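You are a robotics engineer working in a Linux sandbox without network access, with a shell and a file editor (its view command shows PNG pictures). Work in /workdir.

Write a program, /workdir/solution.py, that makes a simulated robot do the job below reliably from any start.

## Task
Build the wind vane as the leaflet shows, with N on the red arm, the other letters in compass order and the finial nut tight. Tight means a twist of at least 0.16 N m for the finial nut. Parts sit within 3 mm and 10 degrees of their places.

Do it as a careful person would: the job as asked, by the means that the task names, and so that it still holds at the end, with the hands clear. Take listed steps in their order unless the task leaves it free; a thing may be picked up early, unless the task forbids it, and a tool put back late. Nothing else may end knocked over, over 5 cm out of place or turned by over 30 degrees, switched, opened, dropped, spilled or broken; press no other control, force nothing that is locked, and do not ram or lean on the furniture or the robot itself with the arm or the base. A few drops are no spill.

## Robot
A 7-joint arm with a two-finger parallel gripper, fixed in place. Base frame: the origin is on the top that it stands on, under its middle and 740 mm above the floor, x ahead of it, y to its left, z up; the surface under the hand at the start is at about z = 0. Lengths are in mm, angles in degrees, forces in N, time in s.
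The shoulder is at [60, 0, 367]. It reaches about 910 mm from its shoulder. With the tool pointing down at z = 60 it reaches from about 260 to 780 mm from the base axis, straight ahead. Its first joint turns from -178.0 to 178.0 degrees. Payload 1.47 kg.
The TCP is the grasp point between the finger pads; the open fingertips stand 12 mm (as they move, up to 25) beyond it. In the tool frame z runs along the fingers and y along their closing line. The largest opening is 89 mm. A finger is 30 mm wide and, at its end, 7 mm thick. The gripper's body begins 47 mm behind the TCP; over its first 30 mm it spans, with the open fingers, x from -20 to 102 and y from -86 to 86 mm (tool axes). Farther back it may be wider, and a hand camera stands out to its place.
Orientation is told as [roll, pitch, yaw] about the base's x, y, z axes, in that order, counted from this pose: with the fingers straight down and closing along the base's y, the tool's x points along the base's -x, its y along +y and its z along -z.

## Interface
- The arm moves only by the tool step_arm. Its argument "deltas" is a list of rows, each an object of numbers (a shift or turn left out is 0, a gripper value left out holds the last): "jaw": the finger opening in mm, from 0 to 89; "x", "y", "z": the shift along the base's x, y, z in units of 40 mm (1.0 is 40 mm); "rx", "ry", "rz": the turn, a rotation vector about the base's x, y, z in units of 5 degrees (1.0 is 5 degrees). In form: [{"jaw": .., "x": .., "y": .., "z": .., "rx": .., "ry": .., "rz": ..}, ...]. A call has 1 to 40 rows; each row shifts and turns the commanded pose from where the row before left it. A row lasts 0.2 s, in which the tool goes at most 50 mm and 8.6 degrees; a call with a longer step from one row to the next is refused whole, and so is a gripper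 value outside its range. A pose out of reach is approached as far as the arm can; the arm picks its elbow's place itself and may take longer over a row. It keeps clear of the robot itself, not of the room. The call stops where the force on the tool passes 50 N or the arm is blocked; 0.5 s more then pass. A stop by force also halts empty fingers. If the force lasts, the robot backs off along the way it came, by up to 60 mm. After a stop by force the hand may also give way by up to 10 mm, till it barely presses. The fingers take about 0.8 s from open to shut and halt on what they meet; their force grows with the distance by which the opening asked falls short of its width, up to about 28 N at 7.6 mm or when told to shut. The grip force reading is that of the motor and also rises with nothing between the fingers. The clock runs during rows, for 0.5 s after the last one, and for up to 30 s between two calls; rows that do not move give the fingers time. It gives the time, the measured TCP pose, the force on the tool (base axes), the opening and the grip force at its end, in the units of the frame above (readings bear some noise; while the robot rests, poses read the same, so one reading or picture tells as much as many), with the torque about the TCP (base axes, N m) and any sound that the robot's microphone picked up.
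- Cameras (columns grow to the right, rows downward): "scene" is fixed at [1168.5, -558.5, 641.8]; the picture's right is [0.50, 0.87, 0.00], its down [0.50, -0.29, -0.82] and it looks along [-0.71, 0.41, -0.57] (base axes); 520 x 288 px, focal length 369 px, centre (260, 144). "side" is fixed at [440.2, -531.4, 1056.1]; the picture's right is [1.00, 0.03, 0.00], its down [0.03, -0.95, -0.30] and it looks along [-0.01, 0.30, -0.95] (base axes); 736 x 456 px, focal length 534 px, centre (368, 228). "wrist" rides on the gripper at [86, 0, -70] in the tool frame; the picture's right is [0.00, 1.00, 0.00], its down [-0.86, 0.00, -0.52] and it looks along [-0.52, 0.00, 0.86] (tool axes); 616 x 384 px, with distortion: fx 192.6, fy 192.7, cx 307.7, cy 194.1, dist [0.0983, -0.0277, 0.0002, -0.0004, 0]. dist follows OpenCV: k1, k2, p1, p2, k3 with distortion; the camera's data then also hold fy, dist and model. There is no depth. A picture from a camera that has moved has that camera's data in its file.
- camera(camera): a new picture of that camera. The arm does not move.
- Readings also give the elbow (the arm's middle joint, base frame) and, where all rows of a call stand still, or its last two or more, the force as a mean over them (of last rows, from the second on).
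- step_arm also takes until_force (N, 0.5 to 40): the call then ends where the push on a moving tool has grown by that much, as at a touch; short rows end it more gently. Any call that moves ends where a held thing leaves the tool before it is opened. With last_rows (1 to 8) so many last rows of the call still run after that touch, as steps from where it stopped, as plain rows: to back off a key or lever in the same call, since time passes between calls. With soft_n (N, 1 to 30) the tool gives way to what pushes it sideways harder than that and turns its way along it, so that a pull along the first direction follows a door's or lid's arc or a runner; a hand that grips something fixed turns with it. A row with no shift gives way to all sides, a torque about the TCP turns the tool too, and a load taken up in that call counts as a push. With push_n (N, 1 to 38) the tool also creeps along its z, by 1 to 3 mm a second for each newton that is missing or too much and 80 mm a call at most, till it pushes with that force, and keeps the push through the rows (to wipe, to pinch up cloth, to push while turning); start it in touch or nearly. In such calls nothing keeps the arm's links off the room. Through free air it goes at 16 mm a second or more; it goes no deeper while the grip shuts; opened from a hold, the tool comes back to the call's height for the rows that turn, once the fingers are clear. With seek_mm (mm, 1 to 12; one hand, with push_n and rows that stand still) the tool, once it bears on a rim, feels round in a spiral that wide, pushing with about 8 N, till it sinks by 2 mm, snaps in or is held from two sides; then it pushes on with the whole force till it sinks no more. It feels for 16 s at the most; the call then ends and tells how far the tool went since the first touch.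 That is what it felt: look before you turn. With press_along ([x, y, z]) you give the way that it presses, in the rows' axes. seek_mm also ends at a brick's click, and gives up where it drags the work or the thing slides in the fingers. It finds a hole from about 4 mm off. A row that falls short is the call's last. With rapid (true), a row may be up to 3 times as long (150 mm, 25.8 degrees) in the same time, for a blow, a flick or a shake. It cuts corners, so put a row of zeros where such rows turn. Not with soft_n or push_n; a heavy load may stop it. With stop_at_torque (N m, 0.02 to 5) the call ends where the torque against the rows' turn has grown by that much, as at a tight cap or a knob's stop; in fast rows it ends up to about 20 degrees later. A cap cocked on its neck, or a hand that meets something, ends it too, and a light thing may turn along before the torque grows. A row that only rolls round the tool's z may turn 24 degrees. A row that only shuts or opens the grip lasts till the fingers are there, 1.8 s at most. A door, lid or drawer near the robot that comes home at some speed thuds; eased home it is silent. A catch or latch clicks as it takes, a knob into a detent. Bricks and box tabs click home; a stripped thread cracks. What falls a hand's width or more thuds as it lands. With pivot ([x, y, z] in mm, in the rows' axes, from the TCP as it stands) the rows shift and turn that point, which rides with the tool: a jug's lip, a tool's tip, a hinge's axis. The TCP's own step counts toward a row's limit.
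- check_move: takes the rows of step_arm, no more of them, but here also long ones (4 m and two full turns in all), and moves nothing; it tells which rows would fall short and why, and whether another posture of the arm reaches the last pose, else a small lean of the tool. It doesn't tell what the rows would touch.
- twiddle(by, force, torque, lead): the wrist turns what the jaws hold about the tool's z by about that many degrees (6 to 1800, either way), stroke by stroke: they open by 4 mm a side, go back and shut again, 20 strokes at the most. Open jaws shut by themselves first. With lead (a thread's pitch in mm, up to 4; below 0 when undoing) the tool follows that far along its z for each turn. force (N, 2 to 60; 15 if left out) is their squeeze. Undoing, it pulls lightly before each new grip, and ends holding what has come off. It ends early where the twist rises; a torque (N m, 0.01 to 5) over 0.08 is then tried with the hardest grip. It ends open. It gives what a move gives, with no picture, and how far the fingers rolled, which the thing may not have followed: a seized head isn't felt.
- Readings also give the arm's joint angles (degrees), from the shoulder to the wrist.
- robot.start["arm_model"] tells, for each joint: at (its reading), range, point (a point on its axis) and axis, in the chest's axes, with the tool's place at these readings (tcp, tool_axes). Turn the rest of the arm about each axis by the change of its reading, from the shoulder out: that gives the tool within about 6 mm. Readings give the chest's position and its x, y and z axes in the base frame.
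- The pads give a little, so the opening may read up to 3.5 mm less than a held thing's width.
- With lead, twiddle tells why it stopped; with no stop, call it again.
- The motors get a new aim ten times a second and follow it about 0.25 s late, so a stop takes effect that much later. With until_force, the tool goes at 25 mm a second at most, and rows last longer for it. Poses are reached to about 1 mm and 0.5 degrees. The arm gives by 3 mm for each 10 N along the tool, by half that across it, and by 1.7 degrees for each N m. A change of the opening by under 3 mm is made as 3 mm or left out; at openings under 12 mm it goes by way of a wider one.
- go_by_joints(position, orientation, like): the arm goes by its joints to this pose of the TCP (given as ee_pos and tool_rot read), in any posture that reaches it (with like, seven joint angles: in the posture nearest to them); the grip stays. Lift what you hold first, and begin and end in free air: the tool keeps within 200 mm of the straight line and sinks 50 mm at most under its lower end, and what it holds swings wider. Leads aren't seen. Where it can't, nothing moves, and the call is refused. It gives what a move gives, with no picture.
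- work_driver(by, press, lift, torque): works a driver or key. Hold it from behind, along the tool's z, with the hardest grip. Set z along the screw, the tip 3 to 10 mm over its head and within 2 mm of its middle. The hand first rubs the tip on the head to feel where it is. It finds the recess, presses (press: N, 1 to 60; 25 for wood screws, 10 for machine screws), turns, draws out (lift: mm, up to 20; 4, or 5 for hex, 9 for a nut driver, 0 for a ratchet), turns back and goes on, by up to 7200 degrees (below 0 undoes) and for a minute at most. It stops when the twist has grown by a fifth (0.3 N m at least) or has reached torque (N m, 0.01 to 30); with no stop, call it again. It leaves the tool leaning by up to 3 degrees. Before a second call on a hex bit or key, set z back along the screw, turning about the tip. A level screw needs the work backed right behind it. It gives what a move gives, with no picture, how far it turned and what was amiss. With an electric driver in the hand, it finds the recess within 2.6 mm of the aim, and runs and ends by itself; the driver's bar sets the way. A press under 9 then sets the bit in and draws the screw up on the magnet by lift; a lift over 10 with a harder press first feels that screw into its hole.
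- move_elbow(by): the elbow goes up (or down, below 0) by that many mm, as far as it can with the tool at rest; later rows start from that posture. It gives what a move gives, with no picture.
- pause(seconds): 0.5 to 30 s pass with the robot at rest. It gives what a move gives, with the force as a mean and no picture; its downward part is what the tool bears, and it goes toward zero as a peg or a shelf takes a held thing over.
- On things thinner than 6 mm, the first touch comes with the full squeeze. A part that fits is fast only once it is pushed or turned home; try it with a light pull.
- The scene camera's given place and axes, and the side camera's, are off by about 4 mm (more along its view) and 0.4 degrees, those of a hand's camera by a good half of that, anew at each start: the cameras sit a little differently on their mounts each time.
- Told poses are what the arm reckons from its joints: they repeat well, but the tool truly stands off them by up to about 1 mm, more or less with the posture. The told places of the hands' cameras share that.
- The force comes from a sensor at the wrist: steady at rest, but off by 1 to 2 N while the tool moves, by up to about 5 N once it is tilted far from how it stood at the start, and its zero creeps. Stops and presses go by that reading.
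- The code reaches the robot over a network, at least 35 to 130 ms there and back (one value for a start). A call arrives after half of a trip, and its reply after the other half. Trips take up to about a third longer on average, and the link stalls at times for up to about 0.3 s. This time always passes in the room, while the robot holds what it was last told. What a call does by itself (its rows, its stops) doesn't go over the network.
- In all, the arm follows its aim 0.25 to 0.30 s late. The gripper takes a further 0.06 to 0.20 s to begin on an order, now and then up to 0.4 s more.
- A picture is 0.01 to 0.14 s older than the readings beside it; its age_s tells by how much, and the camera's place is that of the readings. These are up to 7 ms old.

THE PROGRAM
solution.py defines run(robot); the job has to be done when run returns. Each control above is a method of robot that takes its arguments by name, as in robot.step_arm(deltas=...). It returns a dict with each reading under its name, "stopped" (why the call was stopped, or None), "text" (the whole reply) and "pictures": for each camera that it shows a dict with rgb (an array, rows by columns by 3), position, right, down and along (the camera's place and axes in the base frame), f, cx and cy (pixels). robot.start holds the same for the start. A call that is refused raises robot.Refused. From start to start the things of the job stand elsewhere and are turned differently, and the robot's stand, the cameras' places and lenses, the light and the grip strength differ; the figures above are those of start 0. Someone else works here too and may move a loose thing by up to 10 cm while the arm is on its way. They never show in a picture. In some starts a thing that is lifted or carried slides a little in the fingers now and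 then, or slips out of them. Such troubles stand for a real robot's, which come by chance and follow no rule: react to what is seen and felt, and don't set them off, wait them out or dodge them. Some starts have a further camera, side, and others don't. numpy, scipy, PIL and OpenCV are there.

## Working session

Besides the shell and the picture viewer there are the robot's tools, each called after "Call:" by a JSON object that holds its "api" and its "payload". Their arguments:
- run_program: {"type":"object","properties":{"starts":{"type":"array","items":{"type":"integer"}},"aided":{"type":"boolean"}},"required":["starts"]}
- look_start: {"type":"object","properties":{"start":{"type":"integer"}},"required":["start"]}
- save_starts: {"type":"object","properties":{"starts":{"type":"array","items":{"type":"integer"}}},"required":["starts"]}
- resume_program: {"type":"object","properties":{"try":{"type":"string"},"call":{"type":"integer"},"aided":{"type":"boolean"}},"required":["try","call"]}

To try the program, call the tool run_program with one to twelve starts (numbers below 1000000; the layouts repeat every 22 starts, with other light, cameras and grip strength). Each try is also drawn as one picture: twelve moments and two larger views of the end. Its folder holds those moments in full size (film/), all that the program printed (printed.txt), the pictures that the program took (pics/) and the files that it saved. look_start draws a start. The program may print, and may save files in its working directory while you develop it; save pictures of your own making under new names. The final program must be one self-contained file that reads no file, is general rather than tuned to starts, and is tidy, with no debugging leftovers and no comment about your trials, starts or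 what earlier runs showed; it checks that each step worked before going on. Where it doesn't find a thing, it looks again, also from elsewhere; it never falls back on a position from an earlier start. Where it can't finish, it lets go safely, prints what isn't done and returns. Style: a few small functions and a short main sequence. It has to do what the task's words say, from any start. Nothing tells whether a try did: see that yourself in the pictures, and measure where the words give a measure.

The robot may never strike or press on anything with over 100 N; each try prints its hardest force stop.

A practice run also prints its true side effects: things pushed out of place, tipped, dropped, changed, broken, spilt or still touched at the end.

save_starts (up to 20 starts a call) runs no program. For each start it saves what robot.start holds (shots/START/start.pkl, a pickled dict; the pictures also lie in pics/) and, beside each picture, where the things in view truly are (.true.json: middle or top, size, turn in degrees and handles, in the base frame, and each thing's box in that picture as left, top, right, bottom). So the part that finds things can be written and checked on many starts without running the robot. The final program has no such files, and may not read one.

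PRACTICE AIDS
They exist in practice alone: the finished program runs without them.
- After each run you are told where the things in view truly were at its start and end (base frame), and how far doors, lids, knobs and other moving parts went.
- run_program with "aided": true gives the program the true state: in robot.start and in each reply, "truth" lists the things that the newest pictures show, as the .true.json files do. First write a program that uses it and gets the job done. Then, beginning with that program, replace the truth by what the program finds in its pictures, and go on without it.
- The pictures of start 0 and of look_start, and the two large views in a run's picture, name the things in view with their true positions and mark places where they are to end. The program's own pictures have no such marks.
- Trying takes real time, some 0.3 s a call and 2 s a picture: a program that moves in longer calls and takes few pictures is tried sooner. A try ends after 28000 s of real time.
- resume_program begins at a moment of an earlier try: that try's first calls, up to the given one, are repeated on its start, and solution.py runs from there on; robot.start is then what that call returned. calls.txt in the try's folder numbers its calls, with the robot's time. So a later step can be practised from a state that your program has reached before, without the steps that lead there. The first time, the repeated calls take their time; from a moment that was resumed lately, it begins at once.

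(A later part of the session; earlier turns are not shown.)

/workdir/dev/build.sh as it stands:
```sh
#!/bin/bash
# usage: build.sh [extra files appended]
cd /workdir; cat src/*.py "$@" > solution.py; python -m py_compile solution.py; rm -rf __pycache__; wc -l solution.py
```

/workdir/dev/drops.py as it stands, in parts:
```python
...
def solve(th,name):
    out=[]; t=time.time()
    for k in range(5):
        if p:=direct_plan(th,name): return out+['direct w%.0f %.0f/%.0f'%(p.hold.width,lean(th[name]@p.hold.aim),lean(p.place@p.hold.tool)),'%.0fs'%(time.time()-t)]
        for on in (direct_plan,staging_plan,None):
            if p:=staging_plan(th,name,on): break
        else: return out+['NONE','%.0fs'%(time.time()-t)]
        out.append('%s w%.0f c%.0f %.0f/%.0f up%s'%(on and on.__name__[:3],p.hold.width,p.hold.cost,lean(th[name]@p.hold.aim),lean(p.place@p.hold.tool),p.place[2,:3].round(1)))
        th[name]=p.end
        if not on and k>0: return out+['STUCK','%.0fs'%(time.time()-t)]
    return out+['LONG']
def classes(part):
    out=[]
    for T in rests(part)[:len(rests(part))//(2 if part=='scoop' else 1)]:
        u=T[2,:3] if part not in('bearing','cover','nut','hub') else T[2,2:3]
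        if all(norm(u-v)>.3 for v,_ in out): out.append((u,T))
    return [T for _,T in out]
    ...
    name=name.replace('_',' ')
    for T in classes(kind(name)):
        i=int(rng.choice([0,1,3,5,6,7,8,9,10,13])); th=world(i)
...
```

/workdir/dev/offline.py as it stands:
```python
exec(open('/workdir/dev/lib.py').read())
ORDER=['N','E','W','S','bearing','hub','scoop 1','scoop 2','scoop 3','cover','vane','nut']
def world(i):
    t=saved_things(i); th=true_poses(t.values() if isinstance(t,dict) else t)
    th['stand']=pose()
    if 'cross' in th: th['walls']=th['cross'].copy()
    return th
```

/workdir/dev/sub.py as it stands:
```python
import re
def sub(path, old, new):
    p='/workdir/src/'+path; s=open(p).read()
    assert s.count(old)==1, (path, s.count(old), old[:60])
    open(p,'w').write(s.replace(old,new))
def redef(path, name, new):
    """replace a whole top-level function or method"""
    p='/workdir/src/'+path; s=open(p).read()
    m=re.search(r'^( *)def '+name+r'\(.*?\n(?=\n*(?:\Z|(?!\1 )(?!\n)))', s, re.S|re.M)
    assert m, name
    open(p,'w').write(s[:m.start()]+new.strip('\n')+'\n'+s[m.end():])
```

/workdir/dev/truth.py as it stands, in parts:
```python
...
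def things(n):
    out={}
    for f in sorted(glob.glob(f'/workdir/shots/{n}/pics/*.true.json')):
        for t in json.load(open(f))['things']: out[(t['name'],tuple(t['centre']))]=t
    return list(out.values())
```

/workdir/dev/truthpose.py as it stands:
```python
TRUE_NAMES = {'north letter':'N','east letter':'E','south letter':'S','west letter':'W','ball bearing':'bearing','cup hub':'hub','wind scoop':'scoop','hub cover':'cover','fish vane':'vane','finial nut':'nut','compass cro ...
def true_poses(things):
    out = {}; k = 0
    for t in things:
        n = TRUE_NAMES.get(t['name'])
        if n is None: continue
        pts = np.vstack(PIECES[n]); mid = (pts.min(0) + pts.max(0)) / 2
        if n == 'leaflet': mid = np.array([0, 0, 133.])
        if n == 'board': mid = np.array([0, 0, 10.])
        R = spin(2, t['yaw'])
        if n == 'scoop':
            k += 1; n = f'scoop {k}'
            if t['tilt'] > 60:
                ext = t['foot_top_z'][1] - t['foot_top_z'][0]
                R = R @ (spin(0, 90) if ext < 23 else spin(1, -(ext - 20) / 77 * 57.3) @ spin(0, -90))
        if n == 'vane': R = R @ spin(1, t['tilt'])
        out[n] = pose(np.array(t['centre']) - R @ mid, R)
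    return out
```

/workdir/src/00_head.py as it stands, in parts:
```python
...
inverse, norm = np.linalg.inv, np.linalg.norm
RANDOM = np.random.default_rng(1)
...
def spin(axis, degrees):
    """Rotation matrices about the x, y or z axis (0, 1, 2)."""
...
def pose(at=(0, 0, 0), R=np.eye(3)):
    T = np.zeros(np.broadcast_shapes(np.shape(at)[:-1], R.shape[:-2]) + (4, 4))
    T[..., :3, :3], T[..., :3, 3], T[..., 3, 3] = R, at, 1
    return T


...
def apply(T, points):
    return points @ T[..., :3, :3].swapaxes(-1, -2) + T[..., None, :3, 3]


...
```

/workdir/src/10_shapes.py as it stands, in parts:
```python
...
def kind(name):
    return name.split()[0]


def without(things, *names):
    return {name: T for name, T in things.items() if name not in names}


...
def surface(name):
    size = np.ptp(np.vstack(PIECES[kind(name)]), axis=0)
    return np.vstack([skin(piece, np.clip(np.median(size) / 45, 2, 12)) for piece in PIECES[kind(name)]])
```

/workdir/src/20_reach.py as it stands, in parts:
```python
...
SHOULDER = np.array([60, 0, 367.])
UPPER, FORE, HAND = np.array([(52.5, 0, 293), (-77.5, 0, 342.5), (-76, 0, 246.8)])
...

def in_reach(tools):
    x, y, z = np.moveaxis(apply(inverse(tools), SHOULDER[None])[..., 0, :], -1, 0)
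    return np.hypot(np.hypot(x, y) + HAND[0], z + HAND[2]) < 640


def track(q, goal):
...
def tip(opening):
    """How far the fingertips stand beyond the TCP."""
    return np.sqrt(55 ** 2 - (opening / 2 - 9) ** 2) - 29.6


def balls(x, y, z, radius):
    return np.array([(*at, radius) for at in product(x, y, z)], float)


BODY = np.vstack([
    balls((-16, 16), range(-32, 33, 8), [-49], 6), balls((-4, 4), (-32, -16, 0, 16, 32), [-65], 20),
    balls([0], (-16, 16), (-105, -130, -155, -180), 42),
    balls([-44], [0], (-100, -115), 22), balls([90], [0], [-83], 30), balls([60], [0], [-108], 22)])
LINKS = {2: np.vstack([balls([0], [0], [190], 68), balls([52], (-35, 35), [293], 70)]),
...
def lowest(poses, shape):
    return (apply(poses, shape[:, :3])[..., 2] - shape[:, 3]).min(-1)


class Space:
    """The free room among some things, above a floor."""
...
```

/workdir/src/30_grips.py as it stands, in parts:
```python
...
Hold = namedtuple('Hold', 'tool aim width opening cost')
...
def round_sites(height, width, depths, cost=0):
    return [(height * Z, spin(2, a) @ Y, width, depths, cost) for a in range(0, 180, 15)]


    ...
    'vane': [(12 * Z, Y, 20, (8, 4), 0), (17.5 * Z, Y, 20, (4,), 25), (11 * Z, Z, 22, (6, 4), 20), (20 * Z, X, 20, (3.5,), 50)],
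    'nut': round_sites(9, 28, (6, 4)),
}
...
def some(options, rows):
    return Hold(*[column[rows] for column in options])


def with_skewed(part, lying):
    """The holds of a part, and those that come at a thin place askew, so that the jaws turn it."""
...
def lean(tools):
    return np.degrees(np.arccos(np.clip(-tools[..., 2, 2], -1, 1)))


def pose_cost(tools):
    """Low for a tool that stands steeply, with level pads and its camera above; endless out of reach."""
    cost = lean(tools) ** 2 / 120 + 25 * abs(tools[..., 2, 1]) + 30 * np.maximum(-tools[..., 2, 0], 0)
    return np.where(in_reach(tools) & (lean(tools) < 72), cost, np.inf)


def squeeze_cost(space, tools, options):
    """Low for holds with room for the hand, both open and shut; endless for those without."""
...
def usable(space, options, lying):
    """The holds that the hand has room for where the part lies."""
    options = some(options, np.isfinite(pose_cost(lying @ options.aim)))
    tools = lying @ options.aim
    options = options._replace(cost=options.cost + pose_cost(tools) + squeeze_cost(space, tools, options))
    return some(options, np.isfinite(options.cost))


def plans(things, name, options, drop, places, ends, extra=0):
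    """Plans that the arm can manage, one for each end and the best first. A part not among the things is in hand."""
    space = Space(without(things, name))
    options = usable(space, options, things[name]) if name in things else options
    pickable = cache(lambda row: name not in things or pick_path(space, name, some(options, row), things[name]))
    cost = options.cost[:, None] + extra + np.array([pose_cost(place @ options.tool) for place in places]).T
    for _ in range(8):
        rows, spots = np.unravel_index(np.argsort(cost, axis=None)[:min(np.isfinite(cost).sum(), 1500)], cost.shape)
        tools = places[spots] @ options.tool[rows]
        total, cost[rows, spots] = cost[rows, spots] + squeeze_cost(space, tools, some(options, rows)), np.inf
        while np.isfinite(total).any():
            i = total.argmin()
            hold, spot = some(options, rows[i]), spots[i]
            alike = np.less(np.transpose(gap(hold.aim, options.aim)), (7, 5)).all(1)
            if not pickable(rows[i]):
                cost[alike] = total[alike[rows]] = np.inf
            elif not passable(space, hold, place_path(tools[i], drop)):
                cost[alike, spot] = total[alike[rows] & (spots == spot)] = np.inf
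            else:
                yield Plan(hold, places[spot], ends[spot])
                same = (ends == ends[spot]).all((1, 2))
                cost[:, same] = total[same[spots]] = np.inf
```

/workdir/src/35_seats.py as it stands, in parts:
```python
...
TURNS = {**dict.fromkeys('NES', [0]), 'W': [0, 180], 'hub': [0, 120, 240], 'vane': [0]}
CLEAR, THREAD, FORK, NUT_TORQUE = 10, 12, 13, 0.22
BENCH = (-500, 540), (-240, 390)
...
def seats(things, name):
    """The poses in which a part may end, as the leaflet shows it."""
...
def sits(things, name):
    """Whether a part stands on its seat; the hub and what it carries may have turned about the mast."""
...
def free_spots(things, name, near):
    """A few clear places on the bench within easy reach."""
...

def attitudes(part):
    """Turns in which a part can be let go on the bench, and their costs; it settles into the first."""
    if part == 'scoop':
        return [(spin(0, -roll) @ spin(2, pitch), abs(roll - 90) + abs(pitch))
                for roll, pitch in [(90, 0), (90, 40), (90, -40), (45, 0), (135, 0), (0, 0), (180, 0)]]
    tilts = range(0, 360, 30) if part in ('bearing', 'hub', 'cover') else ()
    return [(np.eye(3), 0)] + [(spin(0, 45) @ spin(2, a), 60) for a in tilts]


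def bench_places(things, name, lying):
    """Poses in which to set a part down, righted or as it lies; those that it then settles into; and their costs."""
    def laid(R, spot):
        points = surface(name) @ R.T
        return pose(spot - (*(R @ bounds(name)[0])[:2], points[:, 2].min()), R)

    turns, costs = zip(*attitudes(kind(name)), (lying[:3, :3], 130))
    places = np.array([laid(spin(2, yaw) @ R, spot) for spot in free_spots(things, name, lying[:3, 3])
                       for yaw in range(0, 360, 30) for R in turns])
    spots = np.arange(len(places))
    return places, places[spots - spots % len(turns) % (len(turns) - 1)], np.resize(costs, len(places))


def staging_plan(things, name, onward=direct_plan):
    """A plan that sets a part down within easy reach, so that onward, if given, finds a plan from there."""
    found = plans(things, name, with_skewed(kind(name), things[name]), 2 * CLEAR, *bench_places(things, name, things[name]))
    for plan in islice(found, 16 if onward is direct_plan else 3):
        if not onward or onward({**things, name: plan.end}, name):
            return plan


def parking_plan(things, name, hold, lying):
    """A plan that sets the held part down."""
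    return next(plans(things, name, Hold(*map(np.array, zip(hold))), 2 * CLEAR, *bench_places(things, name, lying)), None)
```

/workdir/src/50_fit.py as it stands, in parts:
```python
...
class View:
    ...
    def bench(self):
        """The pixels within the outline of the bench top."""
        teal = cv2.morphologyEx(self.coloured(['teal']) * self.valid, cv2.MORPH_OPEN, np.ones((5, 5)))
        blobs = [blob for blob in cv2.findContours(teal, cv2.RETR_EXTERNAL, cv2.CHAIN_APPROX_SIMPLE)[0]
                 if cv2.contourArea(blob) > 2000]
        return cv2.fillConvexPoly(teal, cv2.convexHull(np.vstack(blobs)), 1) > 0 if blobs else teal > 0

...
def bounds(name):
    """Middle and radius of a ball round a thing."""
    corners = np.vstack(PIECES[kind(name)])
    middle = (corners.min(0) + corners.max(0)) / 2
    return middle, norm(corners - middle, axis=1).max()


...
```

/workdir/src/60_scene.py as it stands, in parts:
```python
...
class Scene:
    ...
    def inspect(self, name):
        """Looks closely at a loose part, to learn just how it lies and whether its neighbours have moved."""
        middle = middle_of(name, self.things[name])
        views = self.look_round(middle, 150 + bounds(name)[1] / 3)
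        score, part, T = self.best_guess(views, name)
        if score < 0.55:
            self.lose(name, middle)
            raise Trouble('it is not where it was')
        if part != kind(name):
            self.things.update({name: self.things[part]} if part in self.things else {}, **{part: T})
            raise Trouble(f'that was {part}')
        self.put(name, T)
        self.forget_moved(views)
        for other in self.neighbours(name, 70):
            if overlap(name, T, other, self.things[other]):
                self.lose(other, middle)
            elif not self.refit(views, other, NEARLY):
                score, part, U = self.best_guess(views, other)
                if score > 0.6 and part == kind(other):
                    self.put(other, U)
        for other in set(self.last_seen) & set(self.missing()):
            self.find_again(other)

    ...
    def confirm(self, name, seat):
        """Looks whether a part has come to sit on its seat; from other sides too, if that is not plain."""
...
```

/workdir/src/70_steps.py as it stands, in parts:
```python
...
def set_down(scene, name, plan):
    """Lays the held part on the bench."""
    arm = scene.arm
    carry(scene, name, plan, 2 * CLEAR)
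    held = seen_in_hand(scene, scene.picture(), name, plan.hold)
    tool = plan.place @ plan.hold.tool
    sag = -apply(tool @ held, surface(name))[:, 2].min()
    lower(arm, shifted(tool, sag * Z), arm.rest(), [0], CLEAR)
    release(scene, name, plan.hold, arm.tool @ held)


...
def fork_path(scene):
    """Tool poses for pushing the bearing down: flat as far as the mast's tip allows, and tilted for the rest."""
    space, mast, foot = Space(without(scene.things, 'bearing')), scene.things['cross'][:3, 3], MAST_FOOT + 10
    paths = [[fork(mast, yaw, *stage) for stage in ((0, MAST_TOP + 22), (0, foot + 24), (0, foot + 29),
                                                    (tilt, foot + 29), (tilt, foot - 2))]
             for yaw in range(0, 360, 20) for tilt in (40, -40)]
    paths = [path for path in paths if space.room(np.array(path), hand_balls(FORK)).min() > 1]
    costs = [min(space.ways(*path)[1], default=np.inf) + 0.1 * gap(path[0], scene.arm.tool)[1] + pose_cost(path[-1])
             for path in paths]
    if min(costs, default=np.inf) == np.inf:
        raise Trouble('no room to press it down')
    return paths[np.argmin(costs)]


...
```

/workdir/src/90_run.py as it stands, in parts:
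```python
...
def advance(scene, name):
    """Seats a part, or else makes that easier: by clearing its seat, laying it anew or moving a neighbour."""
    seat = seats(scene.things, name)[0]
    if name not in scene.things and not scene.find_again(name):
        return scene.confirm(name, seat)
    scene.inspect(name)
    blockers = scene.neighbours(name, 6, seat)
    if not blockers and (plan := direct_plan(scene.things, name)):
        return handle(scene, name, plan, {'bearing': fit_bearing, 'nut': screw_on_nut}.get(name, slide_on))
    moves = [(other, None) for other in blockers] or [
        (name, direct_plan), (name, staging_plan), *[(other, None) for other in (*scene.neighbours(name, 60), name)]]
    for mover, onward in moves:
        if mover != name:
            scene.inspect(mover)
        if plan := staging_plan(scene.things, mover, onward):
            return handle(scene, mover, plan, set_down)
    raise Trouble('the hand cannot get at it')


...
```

```bash
cd /workdir; cat > /tmp/e1.py <<'E'
exec(open('/workdir/dev/sub.py').read())
redef('35_seats.py','attitudes','''
def attitudes(part):
    """Ways to let a part go on the bench: turn, height and cost. It settles into the first."""
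    if part == 'scoop':
        turns = [(spin(0, -roll) @ spin(2, pitch), abs(roll - 90) + abs(pitch))
                 for roll, pitch in [(90, 0), (90, 40), (90, -40), (45, 0), (135, 0), (0, 0), (180, 0)]]
    else:
        turns = [(np.eye(3), 0)] + [(spin(0, tilt) @ spin(2, a), 20 + tilt) for tilt in TILTS.get(part, ()) for a in range(0, 360, 30)]
    return [(R, height, cost + 8 * height) for height in (0, 6) for R, cost in turns]
''')
redef('35_seats.py','bench_places','''
def bench_places(things, name, lying):
    """Poses in which to set a part down, righted or as it lies; those that it then settles into; and their costs."""
    def laid(R, height):
        return pose(height * Z - (*(R @ bounds(name)[0])[:2], (surface(name) @ R[2]).min()), R)

    ways = [*attitudes(kind(name)), (lying[:3, :3], 0, 130)]
    places = np.array([laid(R, height) for R, height, _ in ways])
    ends = places[[0] * (len(ways) - 1) + [-1]]
    spots = np.vstack([pose(spot, spin(2, range(0, 360, 30))) for spot in free_spots(things, name, lying[:3, 3])])[:, None]
    costs = [cost for _, _, cost in ways] + RANDOM.uniform(0, 15, (len(spots), 1))
    return (spots @ places).reshape(-1, 4, 4), (spots @ ends).reshape(-1, 4, 4), costs.ravel()
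''')
sub('35_seats.py',"CLEAR, THREAD,","TILTS = {'bearing': [45], 'hub': [40, 60], 'cover': [40, 60], 'nut': [20]}\nCLEAR, THREAD,")
sub('35_seats.py',"else 3)","else 8)")
sub('30_grips.py',"'nut': round_sites(9, 28, (6, 4)),","'nut': round_sites(9, 28, (6, 4)) + round_sites(11, 28, (3,), 30),")
sub('70_steps.py',"sag = -apply(tool @ held, surface(name))[:, 2].min()","sag = apply(plan.place, surface(name))[:, 2].min() - apply(tool @ held, surface(name))[:, 2].min()")
E
python /tmp/e1.py
sed -i 's/    for T in classes(kind(name)):/    for T in [T for T in classes(kind(name)) if T[2,2]<.9 and (T[2,2]>-.95 or name=="cover")]*2:/' dev/drops.py
(OMP_NUM_THREADS=1 timeout 550 python dev/drops.py 1 nut S W scoop_2 > /tmp/o1.txt 2>&1 &  OMP_NUM_THREADS=1 timeout 550 python dev/drops.py 2 cover hub vane N > /tmp/o2.txt 2>&1; wait); cat /tmp/o1.txt /tmp/o2.txt
```

```text
nut 6 [ 0.6 -0.8  0. ] r309 ['dir w28 c45 11/61 up[ 0.2 -0.3  0.9]', 'direct w28 0/0', '5s']
nut 7 [-0.7  0.1 -0.7] r523 ['None w28 c2 5/5 up[-0.7  0.1 -0.7]', 'None w28 c2 5/5 up[-0.7  0.1 -0.7]', 'STUCK', '49s']
nut 9 [ 0.6 -0.8  0. ] r460 ['dir w28 c13 11/61 up[ 0.3 -0.2  0.9]', 'direct w28 0/0', '4s']
nut 7 [-0.7  0.1 -0.7] r669 ['None w28 c2 5/5 up[-0.7  0.1 -0.7]', 'None w28 c2 5/5 up[-0.7  0.1 -0.7]', 'STUCK', '40s']
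S 5 [-0.  -1.  -0.2] r492 ['sta w30 c20 2/2 up[-0.  -1.  -0.2]', 'dir w30 c73 41/60 up[0. 0. 1.]', 'direct w5 0/0', '15s']
S 6 [-0.   1.  -0.2] r634 ['dir w30 c73 41/60 up[0. 0. 1.]', 'direct w5 0/0', '7s']
S 3 [-1.   0.  -0.1] r391 ['direct w5 66/30', '0s']
S 3 [ 1.   0.  -0.1] r529 ['direct w5 25/70', '0s']
S 13 [-0.  -1.  -0.2] r316 ['direct w30 61/40', '0s']
S 7 [-0.   1.  -0.2] r341 ['sta w30 c20 2/2 up[-0.   1.  -0.2]', 'dir w30 c73 41/60 up[0. 0. 1.]', 'direct w5 0/0', '16s']
S 13 [-1.   0.  -0.1] r645 ['dir w5 c47 26/70 up[0. 0. 1.]', 'direct w5 0/0', '2s']
S 9 [ 1.   0.  -0.1] r506 ['direct w5 25/70', '0s']
W 6 [1.  0.  0.1] r308 ['dir w18 c10 4/4 up[1.  0.  0.1]', 'direct w5 66/20', '2s']
W 5 [-1.   0.   0.1] r402 ['direct w5 26/60', '0s']
W 6 [ 0.   1.  -0.2] r542 ['direct w30 30/70', '0s']
W 1 [-0.  -1.  -0.2] r606 ['direct w30 60/40', '0s']
W 8 [1.  0.  0.1] r538 ['direct w5 46/40', '0s']
W 0 [-1.   0.   0.1] r327 ['direct w5 66/20', '0s']
W 13 [ 0.   1.  -0.2] r423 ['dir w30 c16 0/0 up[ 0.   1.  -0.2]', 'direct w30 60/40', '1s']
W 1 [-0.  -1.  -0.2] r630 ['dir w30 c16 0/0 up[ 0.  -1.  -0.2]', 'direct w30 60/40', '2s']
scoop 2 10 [ 0.  1. -0.] r431 ['None w14 c8 1/1 up[ 0.  1. -0.]', 'None w14 c8 1/1 up[ 0.  1. -0.]', 'STUCK', '44s']
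scoop 2 1 [ 0.1 -1.   0. ] r346 ['direct w36 30/60', '1s']
scoop 2 13 [-0.  -0.9  0.4] r438 ['direct w36 28/40', '1s']
scoop 2 7 [-0.1 -0.6  0.8] r349 ['direct w36 10/30', '1s']
scoop 2 3 [ 0.3 -0.1 -0.9] r330 ['dir w36 c38 20/35 up[ 0.  -0.7 -0.7]', 'direct w36 30/60', '2s']
scoop 2 8 [1. 0. 0.] r588 ['direct w36 66/24', '0s']
scoop 2 6 [ 0.  1. -0.] r304 ['None w14 c8 1/1 up[ 0.  1. -0.]', 'None w14 c8 1/1 up[ 0.  1. -0.]', 'STUCK', '60s']
scoop 2 8 [ 0.1 -1.   0. ] r320 ['direct w36 30/60', '1s']
scoop 2 5 [-0.  -0.9  0.4] r616 ['direct w36 18/50', '1s']
scoop 2 13 [-0.1 -0.6  0.8] r396 ['direct w36 10/30', '0s']
scoop 2 1 [ 0.3 -0.1 -0.9] r615 ['dir w36 c38 20/35 up[ 0.  -0.7 -0.7]', 'direct w36 40/50', '2s']
scoop 2 5 [1. 0. 0.] r607 ['dir w36 c112 64/30 up[ 0. -1.  0.]', 'direct w36 30/60', '2s']
cover 10 [-0.2  0.8 -0.6] r480 ['dir w19 c40 15/71 up[0.  0.6 0.8]', 'direct w19 0/0', '9s']
cover 3 [-0.1 -0.  -1. ] r388 ['None w54 c30 3/3 up[-0.1 -0.  -1. ]', 'None w54 c30 3/3 up[-0.1 -0.  -1. ]', 'STUCK', '498s']
cover 0 [-0.2  0.8 -0.6] r552 ['dir w54 c46 37/30 up[-0.4  0.7  0.5]', 'direct w19 0/0', '6s']
```

```bash
cd /workdir
cat > /tmp/d1.py <<'E'
__name__='x'
exec(open('/workdir/dev/drops.py').read())
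for name,sel in (('nut',lambda u:-.9<u[2]<-.5),('scoop 2',lambda u:u[1]>.9),('cover',lambda u:u[2]<-.95)):
    th=world(7)
    for n in ORDER[:ORDER.index(name)]: th[n]=seats(th,n)[0]
    T=[T for T in classes(kind(name)) if sel(T[2,:3])][0]
    th[name]=pose(free_spots(th,name,np.array([400,0,0]))[0])@T
    space=Space(without(th,name)); H=with_skewed(kind(name),th[name]); t=time.time(); U=usable(space,H,th[name])
    print(name,T[2,:3],len(H.cost),len(U.cost),'max lean',lean(th[name]@U.aim).max(),'%.1fs'%(time.time()-t))
    flat=Space({'stand':pose((0,0,-5000))}); best={}
    for R_,h,c in attitudes(kind(name)):
        P=pose(th[name][:3,3]*(1,1,0)+(h-(surface(name)@R_[2]).min())*Z,R_); tools=P@U.tool; ok=lean(tools)<72
        if ok.any():
            cst=squeeze_cost(flat,tools[ok],some(U,ok)); k=(round(float(R_[2,2]),2),round(float(R_[2,1]),1) if 'sc' in name else 0,h)
            a=best.setdefault(k,[0,0,[]]); a[0]+=ok.sum(); a[1]+=np.isfinite(cst).sum()
            a[2]+=[(int(w),int(l1),int(l2)) for w,l1,l2 in zip(U.width[ok][np.isfinite(cst)],lean(th[name]@U.aim[ok][np.isfinite(cst)]),lean(tools[ok][np.isfinite(cst)]))]
    for k,a in best.items(): print('  ',k,a[:2],sorted(set(a[2]),key=lambda x:max(x[1:]))[:4])
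E
OMP_NUM_THREADS=1 python /tmp/d1.py
```

```text
nut [-0.73  0.07 -0.68] 18144 909 max lean 67.0936618782954 0.8s
   (0.94, 0, 0) [np.int64(173), np.int64(0)] []
   (0.94, 0, 6) [np.int64(173), np.int64(0)] []
scoop 2 [ 0.    1.   -0.01] 8938 271 max lean 60.75384833310284 0.2s
   (1.0, 0.0, 0) [np.int64(11), np.int64(1)] [(35, 60, 30)]
   (-1.0, -0.0, 0) [np.int64(26), np.int64(0)] []
   (1.0, 0.0, 6) [np.int64(11), np.int64(3)] [(35, 50, 41), (35, 60, 32), (35, 60, 30)]
   (-1.0, -0.0, 6) [np.int64(26), np.int64(0)] []
cover [-0.06 -0.01 -1.  ] 15744 3650 max lean 71.9932984557221 0.8s
   (0.77, 0, 0) [np.int64(112), np.int64(0)] []
   (0.5, 0, 0) [np.int64(1469), np.int64(0)] []
   (0.77, 0, 6) [np.int64(112), np.int64(0)] []
   (0.5, 0, 6) [np.int64(1469), np.int64(0)] []
```

```bash
cd /workdir; cat > /tmp/e1.py <<'E'
exec(open('/workdir/dev/sub.py').read())
redef('20_reach.py','in_reach','''
def in_reach(tools):
    x, y, z = np.einsum('...i,...ij->j...', SHOULDER - tools[..., :3, 3], tools[..., :3, :3])
    return np.hypot(np.hypot(x, y) + HAND[0], z + HAND[2]) < 640
''')
sub('20_reach.py','''BODY = np.vstack([
''','''CAMERA = balls([90], [0], [-83], 30)
BODY = np.vstack([
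''')
sub('20_reach.py',"22), balls([90], [0], [-83], 30), balls","22), CAMERA, balls")
sub('20_reach.py',"return (apply(poses, shape[:, :3])[..., 2] - shape[:, 3]).min(-1)","return (poses[..., 2, :3] @ shape[:, :3].T - shape[:, 3]).min(-1) + poses[..., 2, 3]")
sub('30_grips.py',"in_reach(tools) & (lean(tools) < 72), cost","in_reach(tools) & (lean(tools) < 72) & (lowest(tools, CAMERA) > 5), cost")
sub('30_grips.py',"""        rows, spots = np.unravel_index(np.argsort(cost, axis=None)[:min(np.isfinite(cost).sum(), 1500)], cost.shape)
""","""        rows, spots = np.nonzero(np.isfinite(cost))
        best = np.argsort(cost[rows, spots])[:1500]
        rows, spots = rows[best], spots[best]
""")
sub('35_seats.py',"[(90, 0), (90, 40), (90, -40), (45, 0), (135, 0), (0, 0), (180, 0)]","[*product([90], (0, 40, -40, 65, -65)), *product((45, 135, 0, 180), [0])]")
redef('35_seats.py','bench_places','''
def bench_places(things, name, lying):
    """Poses in which to let a part go: righted, on its side or as it lies. Also those it settles into, and the costs."""
    def laid(R, height):
        return pose(height * Z - (*(R @ bounds(name)[0])[:2], (surface(name) @ R[2]).min()), R)

    righted = attitudes(kind(name))
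    on_side = [(spin(0, SIDES[name]) @ spin(2, a), 0, 100) for a in range(0, 360, 60) if name in SIDES and lying[2, 2] < -0.65]
    ways = [*righted, *on_side, (lying[:3, :3], 0, 130)]
    places = np.array([laid(R, height) for R, height, _ in ways])
    ends = np.vstack([places[[0] * len(righted)], places[len(righted):]])
    spots = np.vstack([pose(spot, spin(2, range(0, 360, 30))) for spot in free_spots(things, name, lying[:3, 3])])[:, None]
    costs = [cost for _, _, cost in ways] + RANDOM.uniform(0, 15, (len(spots), 1))
    return (spots @ places).reshape(-1, 4, 4), (spots @ ends).reshape(-1, 4, 4), costs.ravel()
''')
sub('35_seats.py',"CLEAR, THREAD,","SIDES = {'cover': 125, 'nut': 90}\nCLEAR, THREAD,")
E
python /tmp/e1.py
cat > /tmp/d2.py <<'E'
__name__='x'
exec(open('/workdir/dev/drops.py').read())
rng=np.random.default_rng(int(sys.argv[1]))
for name,sel in (('nut',lambda u:-.9<u[2]<-.5),('scoop 2',lambda u:u[1]>.9),('cover',lambda u:u[2]<-.95))*2:
    T=[T for T in classes(kind(name)) if sel(T[2,:3])][0]
    i=int(rng.choice([0,1,3,5,6,7,8,9,10,13])); th=world(i)
    for n in ORDER[:ORDER.index(name)]: th[n]=seats(th,n)[0]
    del th[name]
    while True:
        U=th['cross']@pose((rng.uniform(-300,300),rng.uniform(-170,170),0),spin(2,rng.uniform(0,360)))@T
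        if Space(th,-99).tree.query(apply(U,surface(name)))[0].min()>25 and 300<norm(U[:2,3])<700: break
    th[name]=U
    print(name,i,T[2,:3].round(1),'r%.0f'%norm(U[:2,3]),solve(th,name),flush=True)
E
(OMP_NUM_THREADS=1 timeout 400 python /tmp/d2.py 1 > /tmp/o1.txt 2>&1 &  OMP_NUM_THREADS=1 timeout 400 python /tmp/d2.py 2 > /tmp/o2.txt 2>&1; wait); cat /tmp/o1.txt /tmp/o2.txt
```

```text
nut 6 [-0.7  0.1 -0.7] r309 ['None w28 c2 8/8 up[-0.7  0.1 -0.7]', 'None w28 c2 5/5 up[-0.7  0.1 -0.7]', 'STUCK', '39s']
scoop 2 7 [ 0.  1. -0.] r523 ['None w14 c8 1/1 up[ 0.  1. -0.]', 'None w14 c8 1/1 up[ 0.  1. -0.]', 'STUCK', '44s']
cover 9 [-0.1 -0.  -1. ] r460 ['sta w54 c35 7/45 up[-0.7 -0.4 -0.6]', 'dir w19 c38 15/50 up[-0.7 -0.4  0.5]', 'direct w19 0/0', '25s']
nut 7 [-0.7  0.1 -0.7] r669 ['None w28 c2 5/5 up[-0.7  0.1 -0.7]', 'None w28 c2 5/5 up[-0.7  0.1 -0.7]', 'STUCK', '36s']
scoop 2 5 [ 0.  1. -0.] r492 ['None w14 c8 1/1 up[ 0.  1. -0.]', 'None w14 c8 1/1 up[ 0.  1. -0.]', 'STUCK', '50s']
cover 6 [-0.1 -0.  -1. ] r634 ['sta w54 c35 7/45 up[-0.7 -0.4 -0.6]', 'dir w54 c57 35/50 up[-0.6 -0.3  0.8]', 'direct w19 0/0', '31s']
nut 10 [-0.7  0.1 -0.7] r480 ['sta w28 c33 44/15 up[-0.9  0.5  0. ]', 'dir w28 c16 10/60 up[-0.3  0.2  0.9]', 'direct w28 0/0', '7s']
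scoop 2 3 [ 0.  1. -0.] r388 ['None w14 c8 1/1 up[ 0.  1. -0.]', 'None w14 c8 1/1 up[ 0.  1. -0.]', 'STUCK', '93s']
cover 0 [-0.1 -0.  -1. ] r552 ['sta w54 c42 17/35 up[-0.7 -0.4 -0.6]', 'dir w54 c57 35/50 up[-0.6 -0.3  0.8]', 'direct w19 0/0', '29s']
nut 6 [-0.7  0.1 -0.7] r615 ['None w28 c2 5/5 up[-0.7  0.1 -0.7]', 'None w28 c2 5/5 up[-0.7  0.1 -0.7]', 'STUCK', '38s']
scoop 2 7 [ 0.  1. -0.] r397 ['None w14 c8 1/1 up[ 0.  1. -0.]', 'None w14 c8 1/1 up[ 0.  1. -0.]', 'STUCK', '47s']
cover 9 [-0.1 -0.  -1. ] r642 ['sta w54 c42 37/15 up[-0.7  0.4 -0.6]', 'dir w54 c40 15/50 up[-0.7  0.4  0.5]', 'direct w19 0/0', '21s']
```

```bash
cd /workdir; cat > /tmp/d1.py <<'E'
__name__='x'
exec(open('/workdir/dev/drops.py').read())
for name,sel in (('nut',lambda u:-.9<u[2]<-.5),('scoop 2',lambda u:u[1]>.9)):
    th=world(7)
    for n in ORDER[:ORDER.index(name)]: th[n]=seats(th,n)[0]
    T=[T for T in classes(kind(name)) if sel(T[2,:3])][0]; print(T.round(2))
    for yaw in range(0,360,60):
        th[name]=pose(free_spots(th,name,np.array([400,0,0]))[0],spin(2,yaw))@T
        space=Space(without(th,name)); H=with_skewed(kind(name),th[name]); U=usable(space,H,th[name])
        t=time.time()
        print(name,yaw,len(U.cost),Counter(U.width.tolist()),[('w%.0f c%.0f %.0f/%.0f'%(p.hold.width,p.hold.cost,lean(th[name]@p.hold.aim),lean(p.place@p.hold.tool)),p.place[2,:3].round(1).tolist()) for p in islice(plans(th,name,H,20,*bench_places(th,name,th[name])),3)],'%.0fs'%(time.time()-t))
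    flat=Space({'stand':pose((0,0,-5000))}); best={}
    for R_,h,c in attitudes(kind(name))+[(spin(0,90)@spin(2,a),0,0) for a in range(0,360,60)]*(name=='nut'):
        P=pose(th[name][:3,3]*(1,1,0)+(h-(surface(name)@R_[2]).min())*Z,R_); tools=P@U.tool; ok=lean(tools)<72
        if ok.any():
            cst=squeeze_cost(flat,tools[ok],some(U,ok)); k=(*R_[2].round(1).tolist(),h) if 'sc' in name else (round(R_[2,2],1),h)
            a=best.setdefault(k,[0,0,[]]); a[0]+=ok.sum(); a[1]+=np.isfinite(cst).sum()
            a[2]+=[(int(w),int(l1),int(l2)) for w,l1,l2 in zip(U.width[ok][np.isfinite(cst)],lean(th[name]@U.aim[ok][np.isfinite(cst)]),lean(tools[ok][np.isfinite(cst)]))]
    for k,a in best.items(): print('  ',k,a[:2],sorted(set(a[2]),key=lambda x:max(x[1:]))[:4])
E
OMP_NUM_THREADS=1 python /tmp/d1.py
```

```text
[[-0.66  0.16  0.73  0.  ]
 [ 0.16  0.98 -0.07  0.  ]
 [-0.73  0.07 -0.68 19.81]
 [ 0.    0.    0.    1.  ]]
nut 0 909 Counter({28: 909}) [('w28 c2 5/5', [-0.7, 0.1, -0.7]), ('w28 c2 5/5', [-0.7, 0.1, -0.7]), ('w28 c2 8/8', [-0.7, 0.1, -0.7])] 1s
nut 60 768 Counter({28: 768}) [('w28 c2 5/5', [-0.7, 0.1, -0.7]), ('w28 c2 5/5', [-0.7, 0.1, -0.7]), ('w28 c2 5/5', [-0.7, 0.1, -0.7])] 1s
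nut 120 725 Counter({28: 725}) [('w28 c2 5/5', [-0.7, 0.1, -0.7]), ('w28 c2 5/5', [-0.7, 0.1, -0.7]), ('w28 c2 5/5', [-0.7, 0.1, -0.7])] 1s
nut 180 881 Counter({28: 881}) [('w28 c2 5/5', [-0.7, 0.1, -0.7]), ('w28 c2 5/5', [-0.7, 0.1, -0.7]), ('w28 c2 5/5', [-0.7, 0.1, -0.7])] 1s
nut 240 778 Counter({28: 778}) [('w28 c2 5/5', [-0.7, 0.1, -0.7]), ('w28 c2 5/5', [-0.7, 0.1, -0.7]), ('w28 c2 5/5', [-0.7, 0.1, -0.7])] 1s
nut 300 839 Counter({28: 839}) [('w28 c2 5/5', [-0.7, 0.1, -0.7]), ('w28 c2 5/5', [-0.7, 0.1, -0.7]), ('w28 c2 5/5', [-0.7, 0.1, -0.7])] 1s
   (np.float64(1.0), 0) [np.int64(22), np.int64(0)] []
   (np.float64(0.9), 0) [np.int64(317), np.int64(0)] []
   (np.float64(1.0), 6) [np.int64(22), np.int64(0)] []
   (np.float64(0.9), 6) [np.int64(317), np.int64(0)] []
   (np.float64(0.0), 0) [np.int64(1606), np.int64(180)] [(28, 24, 24), (28, 23, 29), (28, 30, 19), (28, 14, 33)]
[[ 1.    0.    0.    0.  ]
 [ 0.   -0.01 -1.    0.  ]
 [ 0.    1.   -0.01  7.78]
 [ 0.    0.    0.    1.  ]]
scoop 2 0 271 Counter({35.6: 138, 14.0: 124, 7.6: 9}) [('w14 c8 1/1', [0.0, 1.0, -0.0]), ('w14 c8 1/1', [0.0, 1.0, -0.0]), ('w14 c8 1/1', [0.0, 1.0, -0.0])] 1s
scoop 2 60 239 Counter({35.6: 127, 14.0: 105, 7.6: 7}) [('w14 c8 1/1', [0.0, 1.0, -0.0]), ('w14 c8 1/1', [0.0, 1.0, -0.0]), ('w14 c8 1/1', [0.0, 1.0, -0.0])] 1s
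scoop 2 120 268 Counter({35.6: 135, 14.0: 124, 7.6: 9}) [('w14 c8 1/1', [0.0, 1.0, -0.0]), ('w14 c8 1/1', [0.0, 1.0, -0.0]), ('w14 c8 1/1', [0.0, 1.0, -0.0])] 1s
scoop 2 180 270 Counter({35.6: 137, 14.0: 124, 7.6: 9}) [('w14 c8 1/1', [0.0, 1.0, -0.0]), ('w14 c8 1/1', [0.0, 1.0, -0.0]), ('w14 c8 1/1', [0.0, 1.0, -0.0])] 1s
scoop 2 240 259 Counter({35.6: 140, 14.0: 112, 7.6: 7}) [('w14 c8 1/1', [0.0, 1.0, -0.0]), ('w14 c8 1/1', [0.0, 1.0, -0.0]), ('w14 c8 1/1', [0.0, 1.0, -0.0])] 1s
scoop 2 300 273 Counter({35.6: 140, 14.0: 124, 7.6: 9}) [('w14 c8 1/1', [0.0, 1.0, -0.0]), ('w14 c8 1/1', [0.0, 1.0, -0.0]), ('w14 c8 1/1', [0.0, 1.0, -0.0])] 1s
   (-0.9, -0.4, 0.0, 0) [np.int64(12), np.int64(4)] [(14, 60, 55)]
   (0.9, -0.4, 0.0, 0) [np.int64(17), np.int64(0)] []
   (0.0, 0.0, 1.0, 0) [np.int64(12), np.int64(1)] [(35, 60, 30)]
   (0.0, -0.0, -1.0, 0) [np.int64(26), np.int64(0)] []
   (-0.9, -0.4, 0.0, 6) [np.int64(12), np.int64(4)] [(14, 60, 55)]
   (0.9, -0.4, 0.0, 6) [np.int64(17), np.int64(3)] [(35, 60, 55), (35, 59, 62), (35, 60, 62)]
   (0.0, 0.0, 1.0, 6) [np.int64(12), np.int64(3)] [(35, 50, 41), (35, 60, 32), (35, 60, 30)]
   (0.0, -0.0, -1.0, 6) [np.int64(26), np.int64(0)] []
```

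```bash
cd /workdir; cat > /tmp/e1.py <<'E'
exec(open('/workdir/dev/sub.py').read())
redef('35_seats.py','attitudes','''
def attitudes(part):
    """Ways to right a part on the bench: the turn and the height in which it is let go, and their cost."""
    if part == 'scoop':
        turns = [(spin(0, -roll) @ spin(2, pitch), abs(roll - 90) + abs(pitch))
                 for roll, pitch in [*product([90], (0, 40, -40, 65, -65)), *product((45, 135, 0), [0])]]
    else:
        turns = [(np.eye(3), 0)] + [(spin(0, tilt) @ spin(2, a), 20 + tilt)
                                    for tilt in TILTS.get(part, ()) for a in range(0, 360, 30)]
    return [(R, height, cost + 8 * height) for height in (0, 6) for R, cost in turns]
''')
redef('35_seats.py','bench_places','''
def bench_plans(things, name, options, lying, count):
    """Plans that set a part down within easy reach: so many that right it, that lay it on its side, that leave it as it lies."""
    def laid(R, height):
        return pose(height * Z - (*(R @ bounds(name)[0])[:2], (surface(name) @ R[2]).min()), R)

    spots = np.vstack([pose(spot, spin(2, range(0, 360, 30))) for spot in free_spots(things, name, lying[:3, 3])])
    on_side = [(spin(0, SIDES[name]) @ spin(2, a), 0, 0) for a in range(0, 360, 60) if name in SIDES and lying[2, 2] < -0.65]
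    for ways in filter(None, (attitudes(kind(name)), on_side, [(lying[:3, :3], 0, 0)])):
        places = spots[:, None] @ [laid(R, height) for R, height, _ in ways]
        costs = [cost for _, _, cost in ways] + RANDOM.uniform(0, 15, (len(spots), 1))
        ends = np.repeat(places[:, 0], len(ways), 0)
        yield from islice(plans(things, name, options, 2 * CLEAR, places.reshape(-1, 4, 4), ends, costs.ravel()), count)
''')
redef('35_seats.py','staging_plan','''
def staging_plan(things, name, onward=direct_plan):
    """A plan that sets a part down so that onward, if given, finds a plan from there."""
    options, count = with_skewed(kind(name), things[name]), 14 if onward is direct_plan else 5
    for plan in bench_plans(things, name, options, things[name], count):
        if not onward or onward({**things, name: plan.end}, name):
            return plan
''')
redef('35_seats.py','parking_plan','''
def parking_plan(things, name, hold, lying):
    """A plan that sets the held part down."""
    return next(bench_plans(things, name, Hold(*map(np.array, zip(hold))), lying, 1), None)
''')
redef('30_grips.py','pose_cost','''
def pose_cost(tools, width):
    """Low for a tool that stands steeply, with level pads and its camera above; endless out of reach or in the bench."""
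    x, y, z, height = np.moveaxis(tools[..., 2, :], -1, 0)
    tips = height + (tip(width) - 3.5) * z - 12.5 * abs(x) - (width / 2 + 3.5) * abs(y) - 3.5
    cost = lean(tools) ** 2 / 120 + 25 * abs(y) + 30 * np.maximum(-x, 0)
    return np.where(in_reach(tools) & (lean(tools) < 72) & (tips > 1) & (lowest(tools, CAMERA) > 5), cost, np.inf)
''')
sub('30_grips.py',"np.isfinite(pose_cost(lying @ options.aim))","np.isfinite(pose_cost(lying @ options.aim, options.width))")
sub('30_grips.py',"pose_cost(tools) + squeeze","pose_cost(tools, options.width) + squeeze")
sub('30_grips.py',"pose_cost(place @ options.tool)","pose_cost(place @ options.tool, options.width)")
sub('70_steps.py',"pose_cost(path[-1])","pose_cost(path[-1], FORK)")
E
python /tmp/e1.py
(OMP_NUM_THREADS=1 timeout 400 python /tmp/d2.py 1 > /tmp/o1.txt 2>&1 &  OMP_NUM_THREADS=1 timeout 400 python /tmp/d2.py 2 > /tmp/o2.txt 2>&1; wait); cat /tmp/o1.txt /tmp/o2.txt
```

```text
nut 6 [-0.7  0.1 -0.7] r309 ['sta w28 c33 44/15 up[-0.9  0.5  0. ]', 'dir w28 c40 60/10 up[0.  0.3 0.9]', 'direct w28 0/0', '10s']
scoop 2 7 [ 0.  1. -0.] r523 ['dir w36 c123 51/41 up[0. 0. 1.]', 'direct w36 30/60', '3s']
cover 9 [-0.1 -0.  -1. ] r460 ['sta w54 c42 37/15 up[-0.7 -0.4 -0.6]', 'dir w54 c40 15/50 up[0.  0.9 0.5]', 'direct w19 0/0', '34s']
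nut 7 [-0.7  0.1 -0.7] r669 ['sta w28 c22 8/42 up[-0.9  0.5  0. ]', 'dir w28 c16 10/60 up[0.  0.3 0.9]', 'direct w28 0/0', '8s']
scoop 2 5 [ 0.  1. -0.] r492 ['dir w36 c123 51/41 up[0. 0. 1.]', 'direct w36 30/60', '2s']
cover 6 [-0.1 -0.  -1. ] r634 ['sta w54 c35 7/45 up[-0.7 -0.4 -0.6]', 'dir w54 c40 15/50 up[0.  0.9 0.5]', 'direct w19 0/0', '42s']
nut 10 [-0.7  0.1 -0.7] r480 ['sta w28 c33 44/15 up[-0.9  0.5  0. ]', 'dir w28 c40 60/10 up[0.  0.3 0.9]', 'direct w28 0/0', '8s']
scoop 2 3 [ 0.  1. -0.] r388 ['dir w14 c51 60/55 up[-0.9 -0.4  0. ]', 'direct w36 30/60', '4s']
cover 0 [-0.1 -0.  -1. ] r552 ['sta w54 c35 7/45 up[-0.7 -0.4 -0.6]', 'dir w19 c38 15/70 up[0.  0.6 0.8]', 'direct w19 0/0', '53s']
nut 6 [-0.7  0.1 -0.7] r615 ['sta w28 c20 10/52 up[-0.9  0.5  0. ]', 'dir w28 c40 60/10 up[0.  0.3 0.9]', 'direct w28 0/0', '10s']
scoop 2 7 [ 0.  1. -0.] r397 ['dir w36 c212 60/55 up[ 0.9 -0.4  0. ]', 'direct w36 30/60', '1s']
cover 9 [-0.1 -0.  -1. ] r642 ['sta w54 c42 37/15 up[-0.7  0.4 -0.6]', 'dir w54 c35 25/40 up[0.  0.9 0.5]', 'direct w19 0/0', '26s']
```

```bash
cd /workdir; cat /tmp/g.py; cat > /tmp/e1.py <<'E'
exec(open('/workdir/dev/sub.py').read())
sub('90_run.py','''    scene.inspect(name)
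    blockers''','''    scene.inspect(name)
    if name != 'nut' and sits(scene.things, name):
        return scene.confirm(name, scene.things[name])
    blockers''')
sub('60_scene.py','if score < 0.55:','if score < 0.5:')
E
python /tmp/e1.py
```

```text
exec(open('/workdir/dev/offline.py').read())
for i in range(int(sys.argv[1]),22,2):
    th=world(i); out=[]; t=time.time()
    if 'cross' not in th: print(i,'no cross'); continue
    for name in ORDER:
        if name not in th: out.append(name+':absent'); continue
        p=direct_plan(th,name)
        if p is None:
            t1=time.time(); p=staging_plan(th,name,True)
            out.append(f'{name}:'+(f'STAGE(w{p.hold.width:.0f} c{p.hold.cost:.0f} lean{lean(th[name]@p.hold.aim):.0f} skew{gap(p.hold.aim,p.hold.tool)[1]:.0f} up{p.place[2,:3].round(1)}' if p else 'NONE(')+f' r{norm(th[name][:2,3]):.0f} {time.time()-t1:.0f}s)')
        elif p.hold.cost>75: out.append(f'{name}:(w{p.hold.width:.0f} c{p.hold.cost:.0f} lean{lean(th[name]@p.hold.aim):.0f}/{lean(p.place@p.hold.aim):.0f})')
        s=seats(th,name); th[name]=s[np.argmin(gap(s,p.place)[0])] if p else s[0]
    print(i,f'{time.time()-t:.0f}s',*out,flush=True)
```

```bash
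cd /workdir; grep -n "sits(scene" src/90_run.py; grep -n "score < 0.5" src/60_scene.py; sed -i 's/staging_plan(th,name,True)/staging_plan(th,name)/' /tmp/g.py; cp /tmp/g.py dev/layouts.py
(OMP_NUM_THREADS=1 timeout 560 python dev/layouts.py 0 > /tmp/o1.txt 2>&1 &  OMP_NUM_THREADS=1 timeout 560 python dev/layouts.py 1 > /tmp/o2.txt 2>&1; wait); cut -c1-330 /tmp/o1.txt /tmp/o2.txt
```

```text
38:    if name != 'nut' and sits(scene.things, name):
146:        if score < 0.5:
0 23s scoop 3:STAGE(w14 c6 lean4 skew0 up[ 0. -1.  0.] r732 2s) nut:STAGE(w28 c19 lean20 skew0 up[0. 0. 1.] r813 2s)
2 10s S:STAGE(w30 c51 lean40 skew0 up[0. 0. 1.] r895 2s)
4 9s
6 12s E:STAGE(w5 c6 lean10 skew0 up[0. 0. 1.] r193 2s)
8 10s scoop 2:STAGE(w36 c25 lean30 skew0 up[ 0. -1.  0.] r810 1s) scoop 3:STAGE(w14 c17 lean14 skew0 up[ 0. -1.  0.] r788 1s)
10 10s scoop 3:STAGE(w14 c6 lean4 skew0 up[ 0. -1.  0.] r737 1s) nut:STAGE(w28 c19 lean20 skew0 up[0. 0. 1.] r825 1s)
12 7s
14 8s N:STAGE(w5 c85 lean50 skew18 up[0. 0. 1.] r893 2s)
16 9s scoop 2:STAGE(w36 c179 lean60 skew0 up[ 0.9 -0.4  0. ] r833 1s) scoop 3:STAGE(w14 c16 lean14 skew0 up[ 0. -1.  0.] r783 1s)
18 10s scoop 1:STAGE(w14 c6 lean4 skew0 up[ 0. -1.  0.] r685 2s) scoop 2:STAGE(w14 c6 lean4 skew0 up[ 0. -1.  0.] r773 1s)
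20 8s
1 20s scoop 2:STAGE(w14 c7 lean6 skew0 up[ 0. -1.  0.] r313 3s)
3 12s scoop 2:STAGE(w14 c6 lean4 skew0 up[ 0. -1.  0.] r309 3s) scoop 3:STAGE(w14 c6 lean4 skew0 up[ 0. -1.  0.] r637 2s)
5 10s scoop 3:STAGE(w14 c6 lean4 skew0 up[ 0. -1.  0.] r712 2s)
7 8s
9 12s scoop 2:STAGE(w14 c16 lean4 skew0 up[ 0. -1.  0.] r378 2s) scoop 3:STAGE(w14 c6 lean4 skew0 up[ 0. -1.  0.] r365 2s)
11 11s scoop 1:STAGE(w14 c49 lean60 skew0 up[-0.9 -0.4  0. ] r701 1s) scoop 2:STAGE(w36 c72 lean10 skew0 up[ 0. -1.  0.] r301 2s)
13 8s nut:STAGE(w28 c19 lean10 skew0 up[0. 0. 1.] r180 1s)
15 11s scoop 3:STAGE(w14 c6 lean4 skew0 up[ 0. -1.  0.] r312 4s)
17 10s scoop 3:STAGE(w14 c6 lean4 skew0 up[ 0. -1.  0.] r738 1s)
19 no cross
21 11s scoop 3:STAGE(w36 c20 lean20 skew0 up[ 0. -1.  0.] r793 1s) nut:STAGE(w28 c24 lean30 skew0 up[0. 0. 1.] r845 1s)
```

```bash
cd /workdir; dev/build.sh dev/truthpose.py dev/wrap.py
```

```text
1749 solution.py
```

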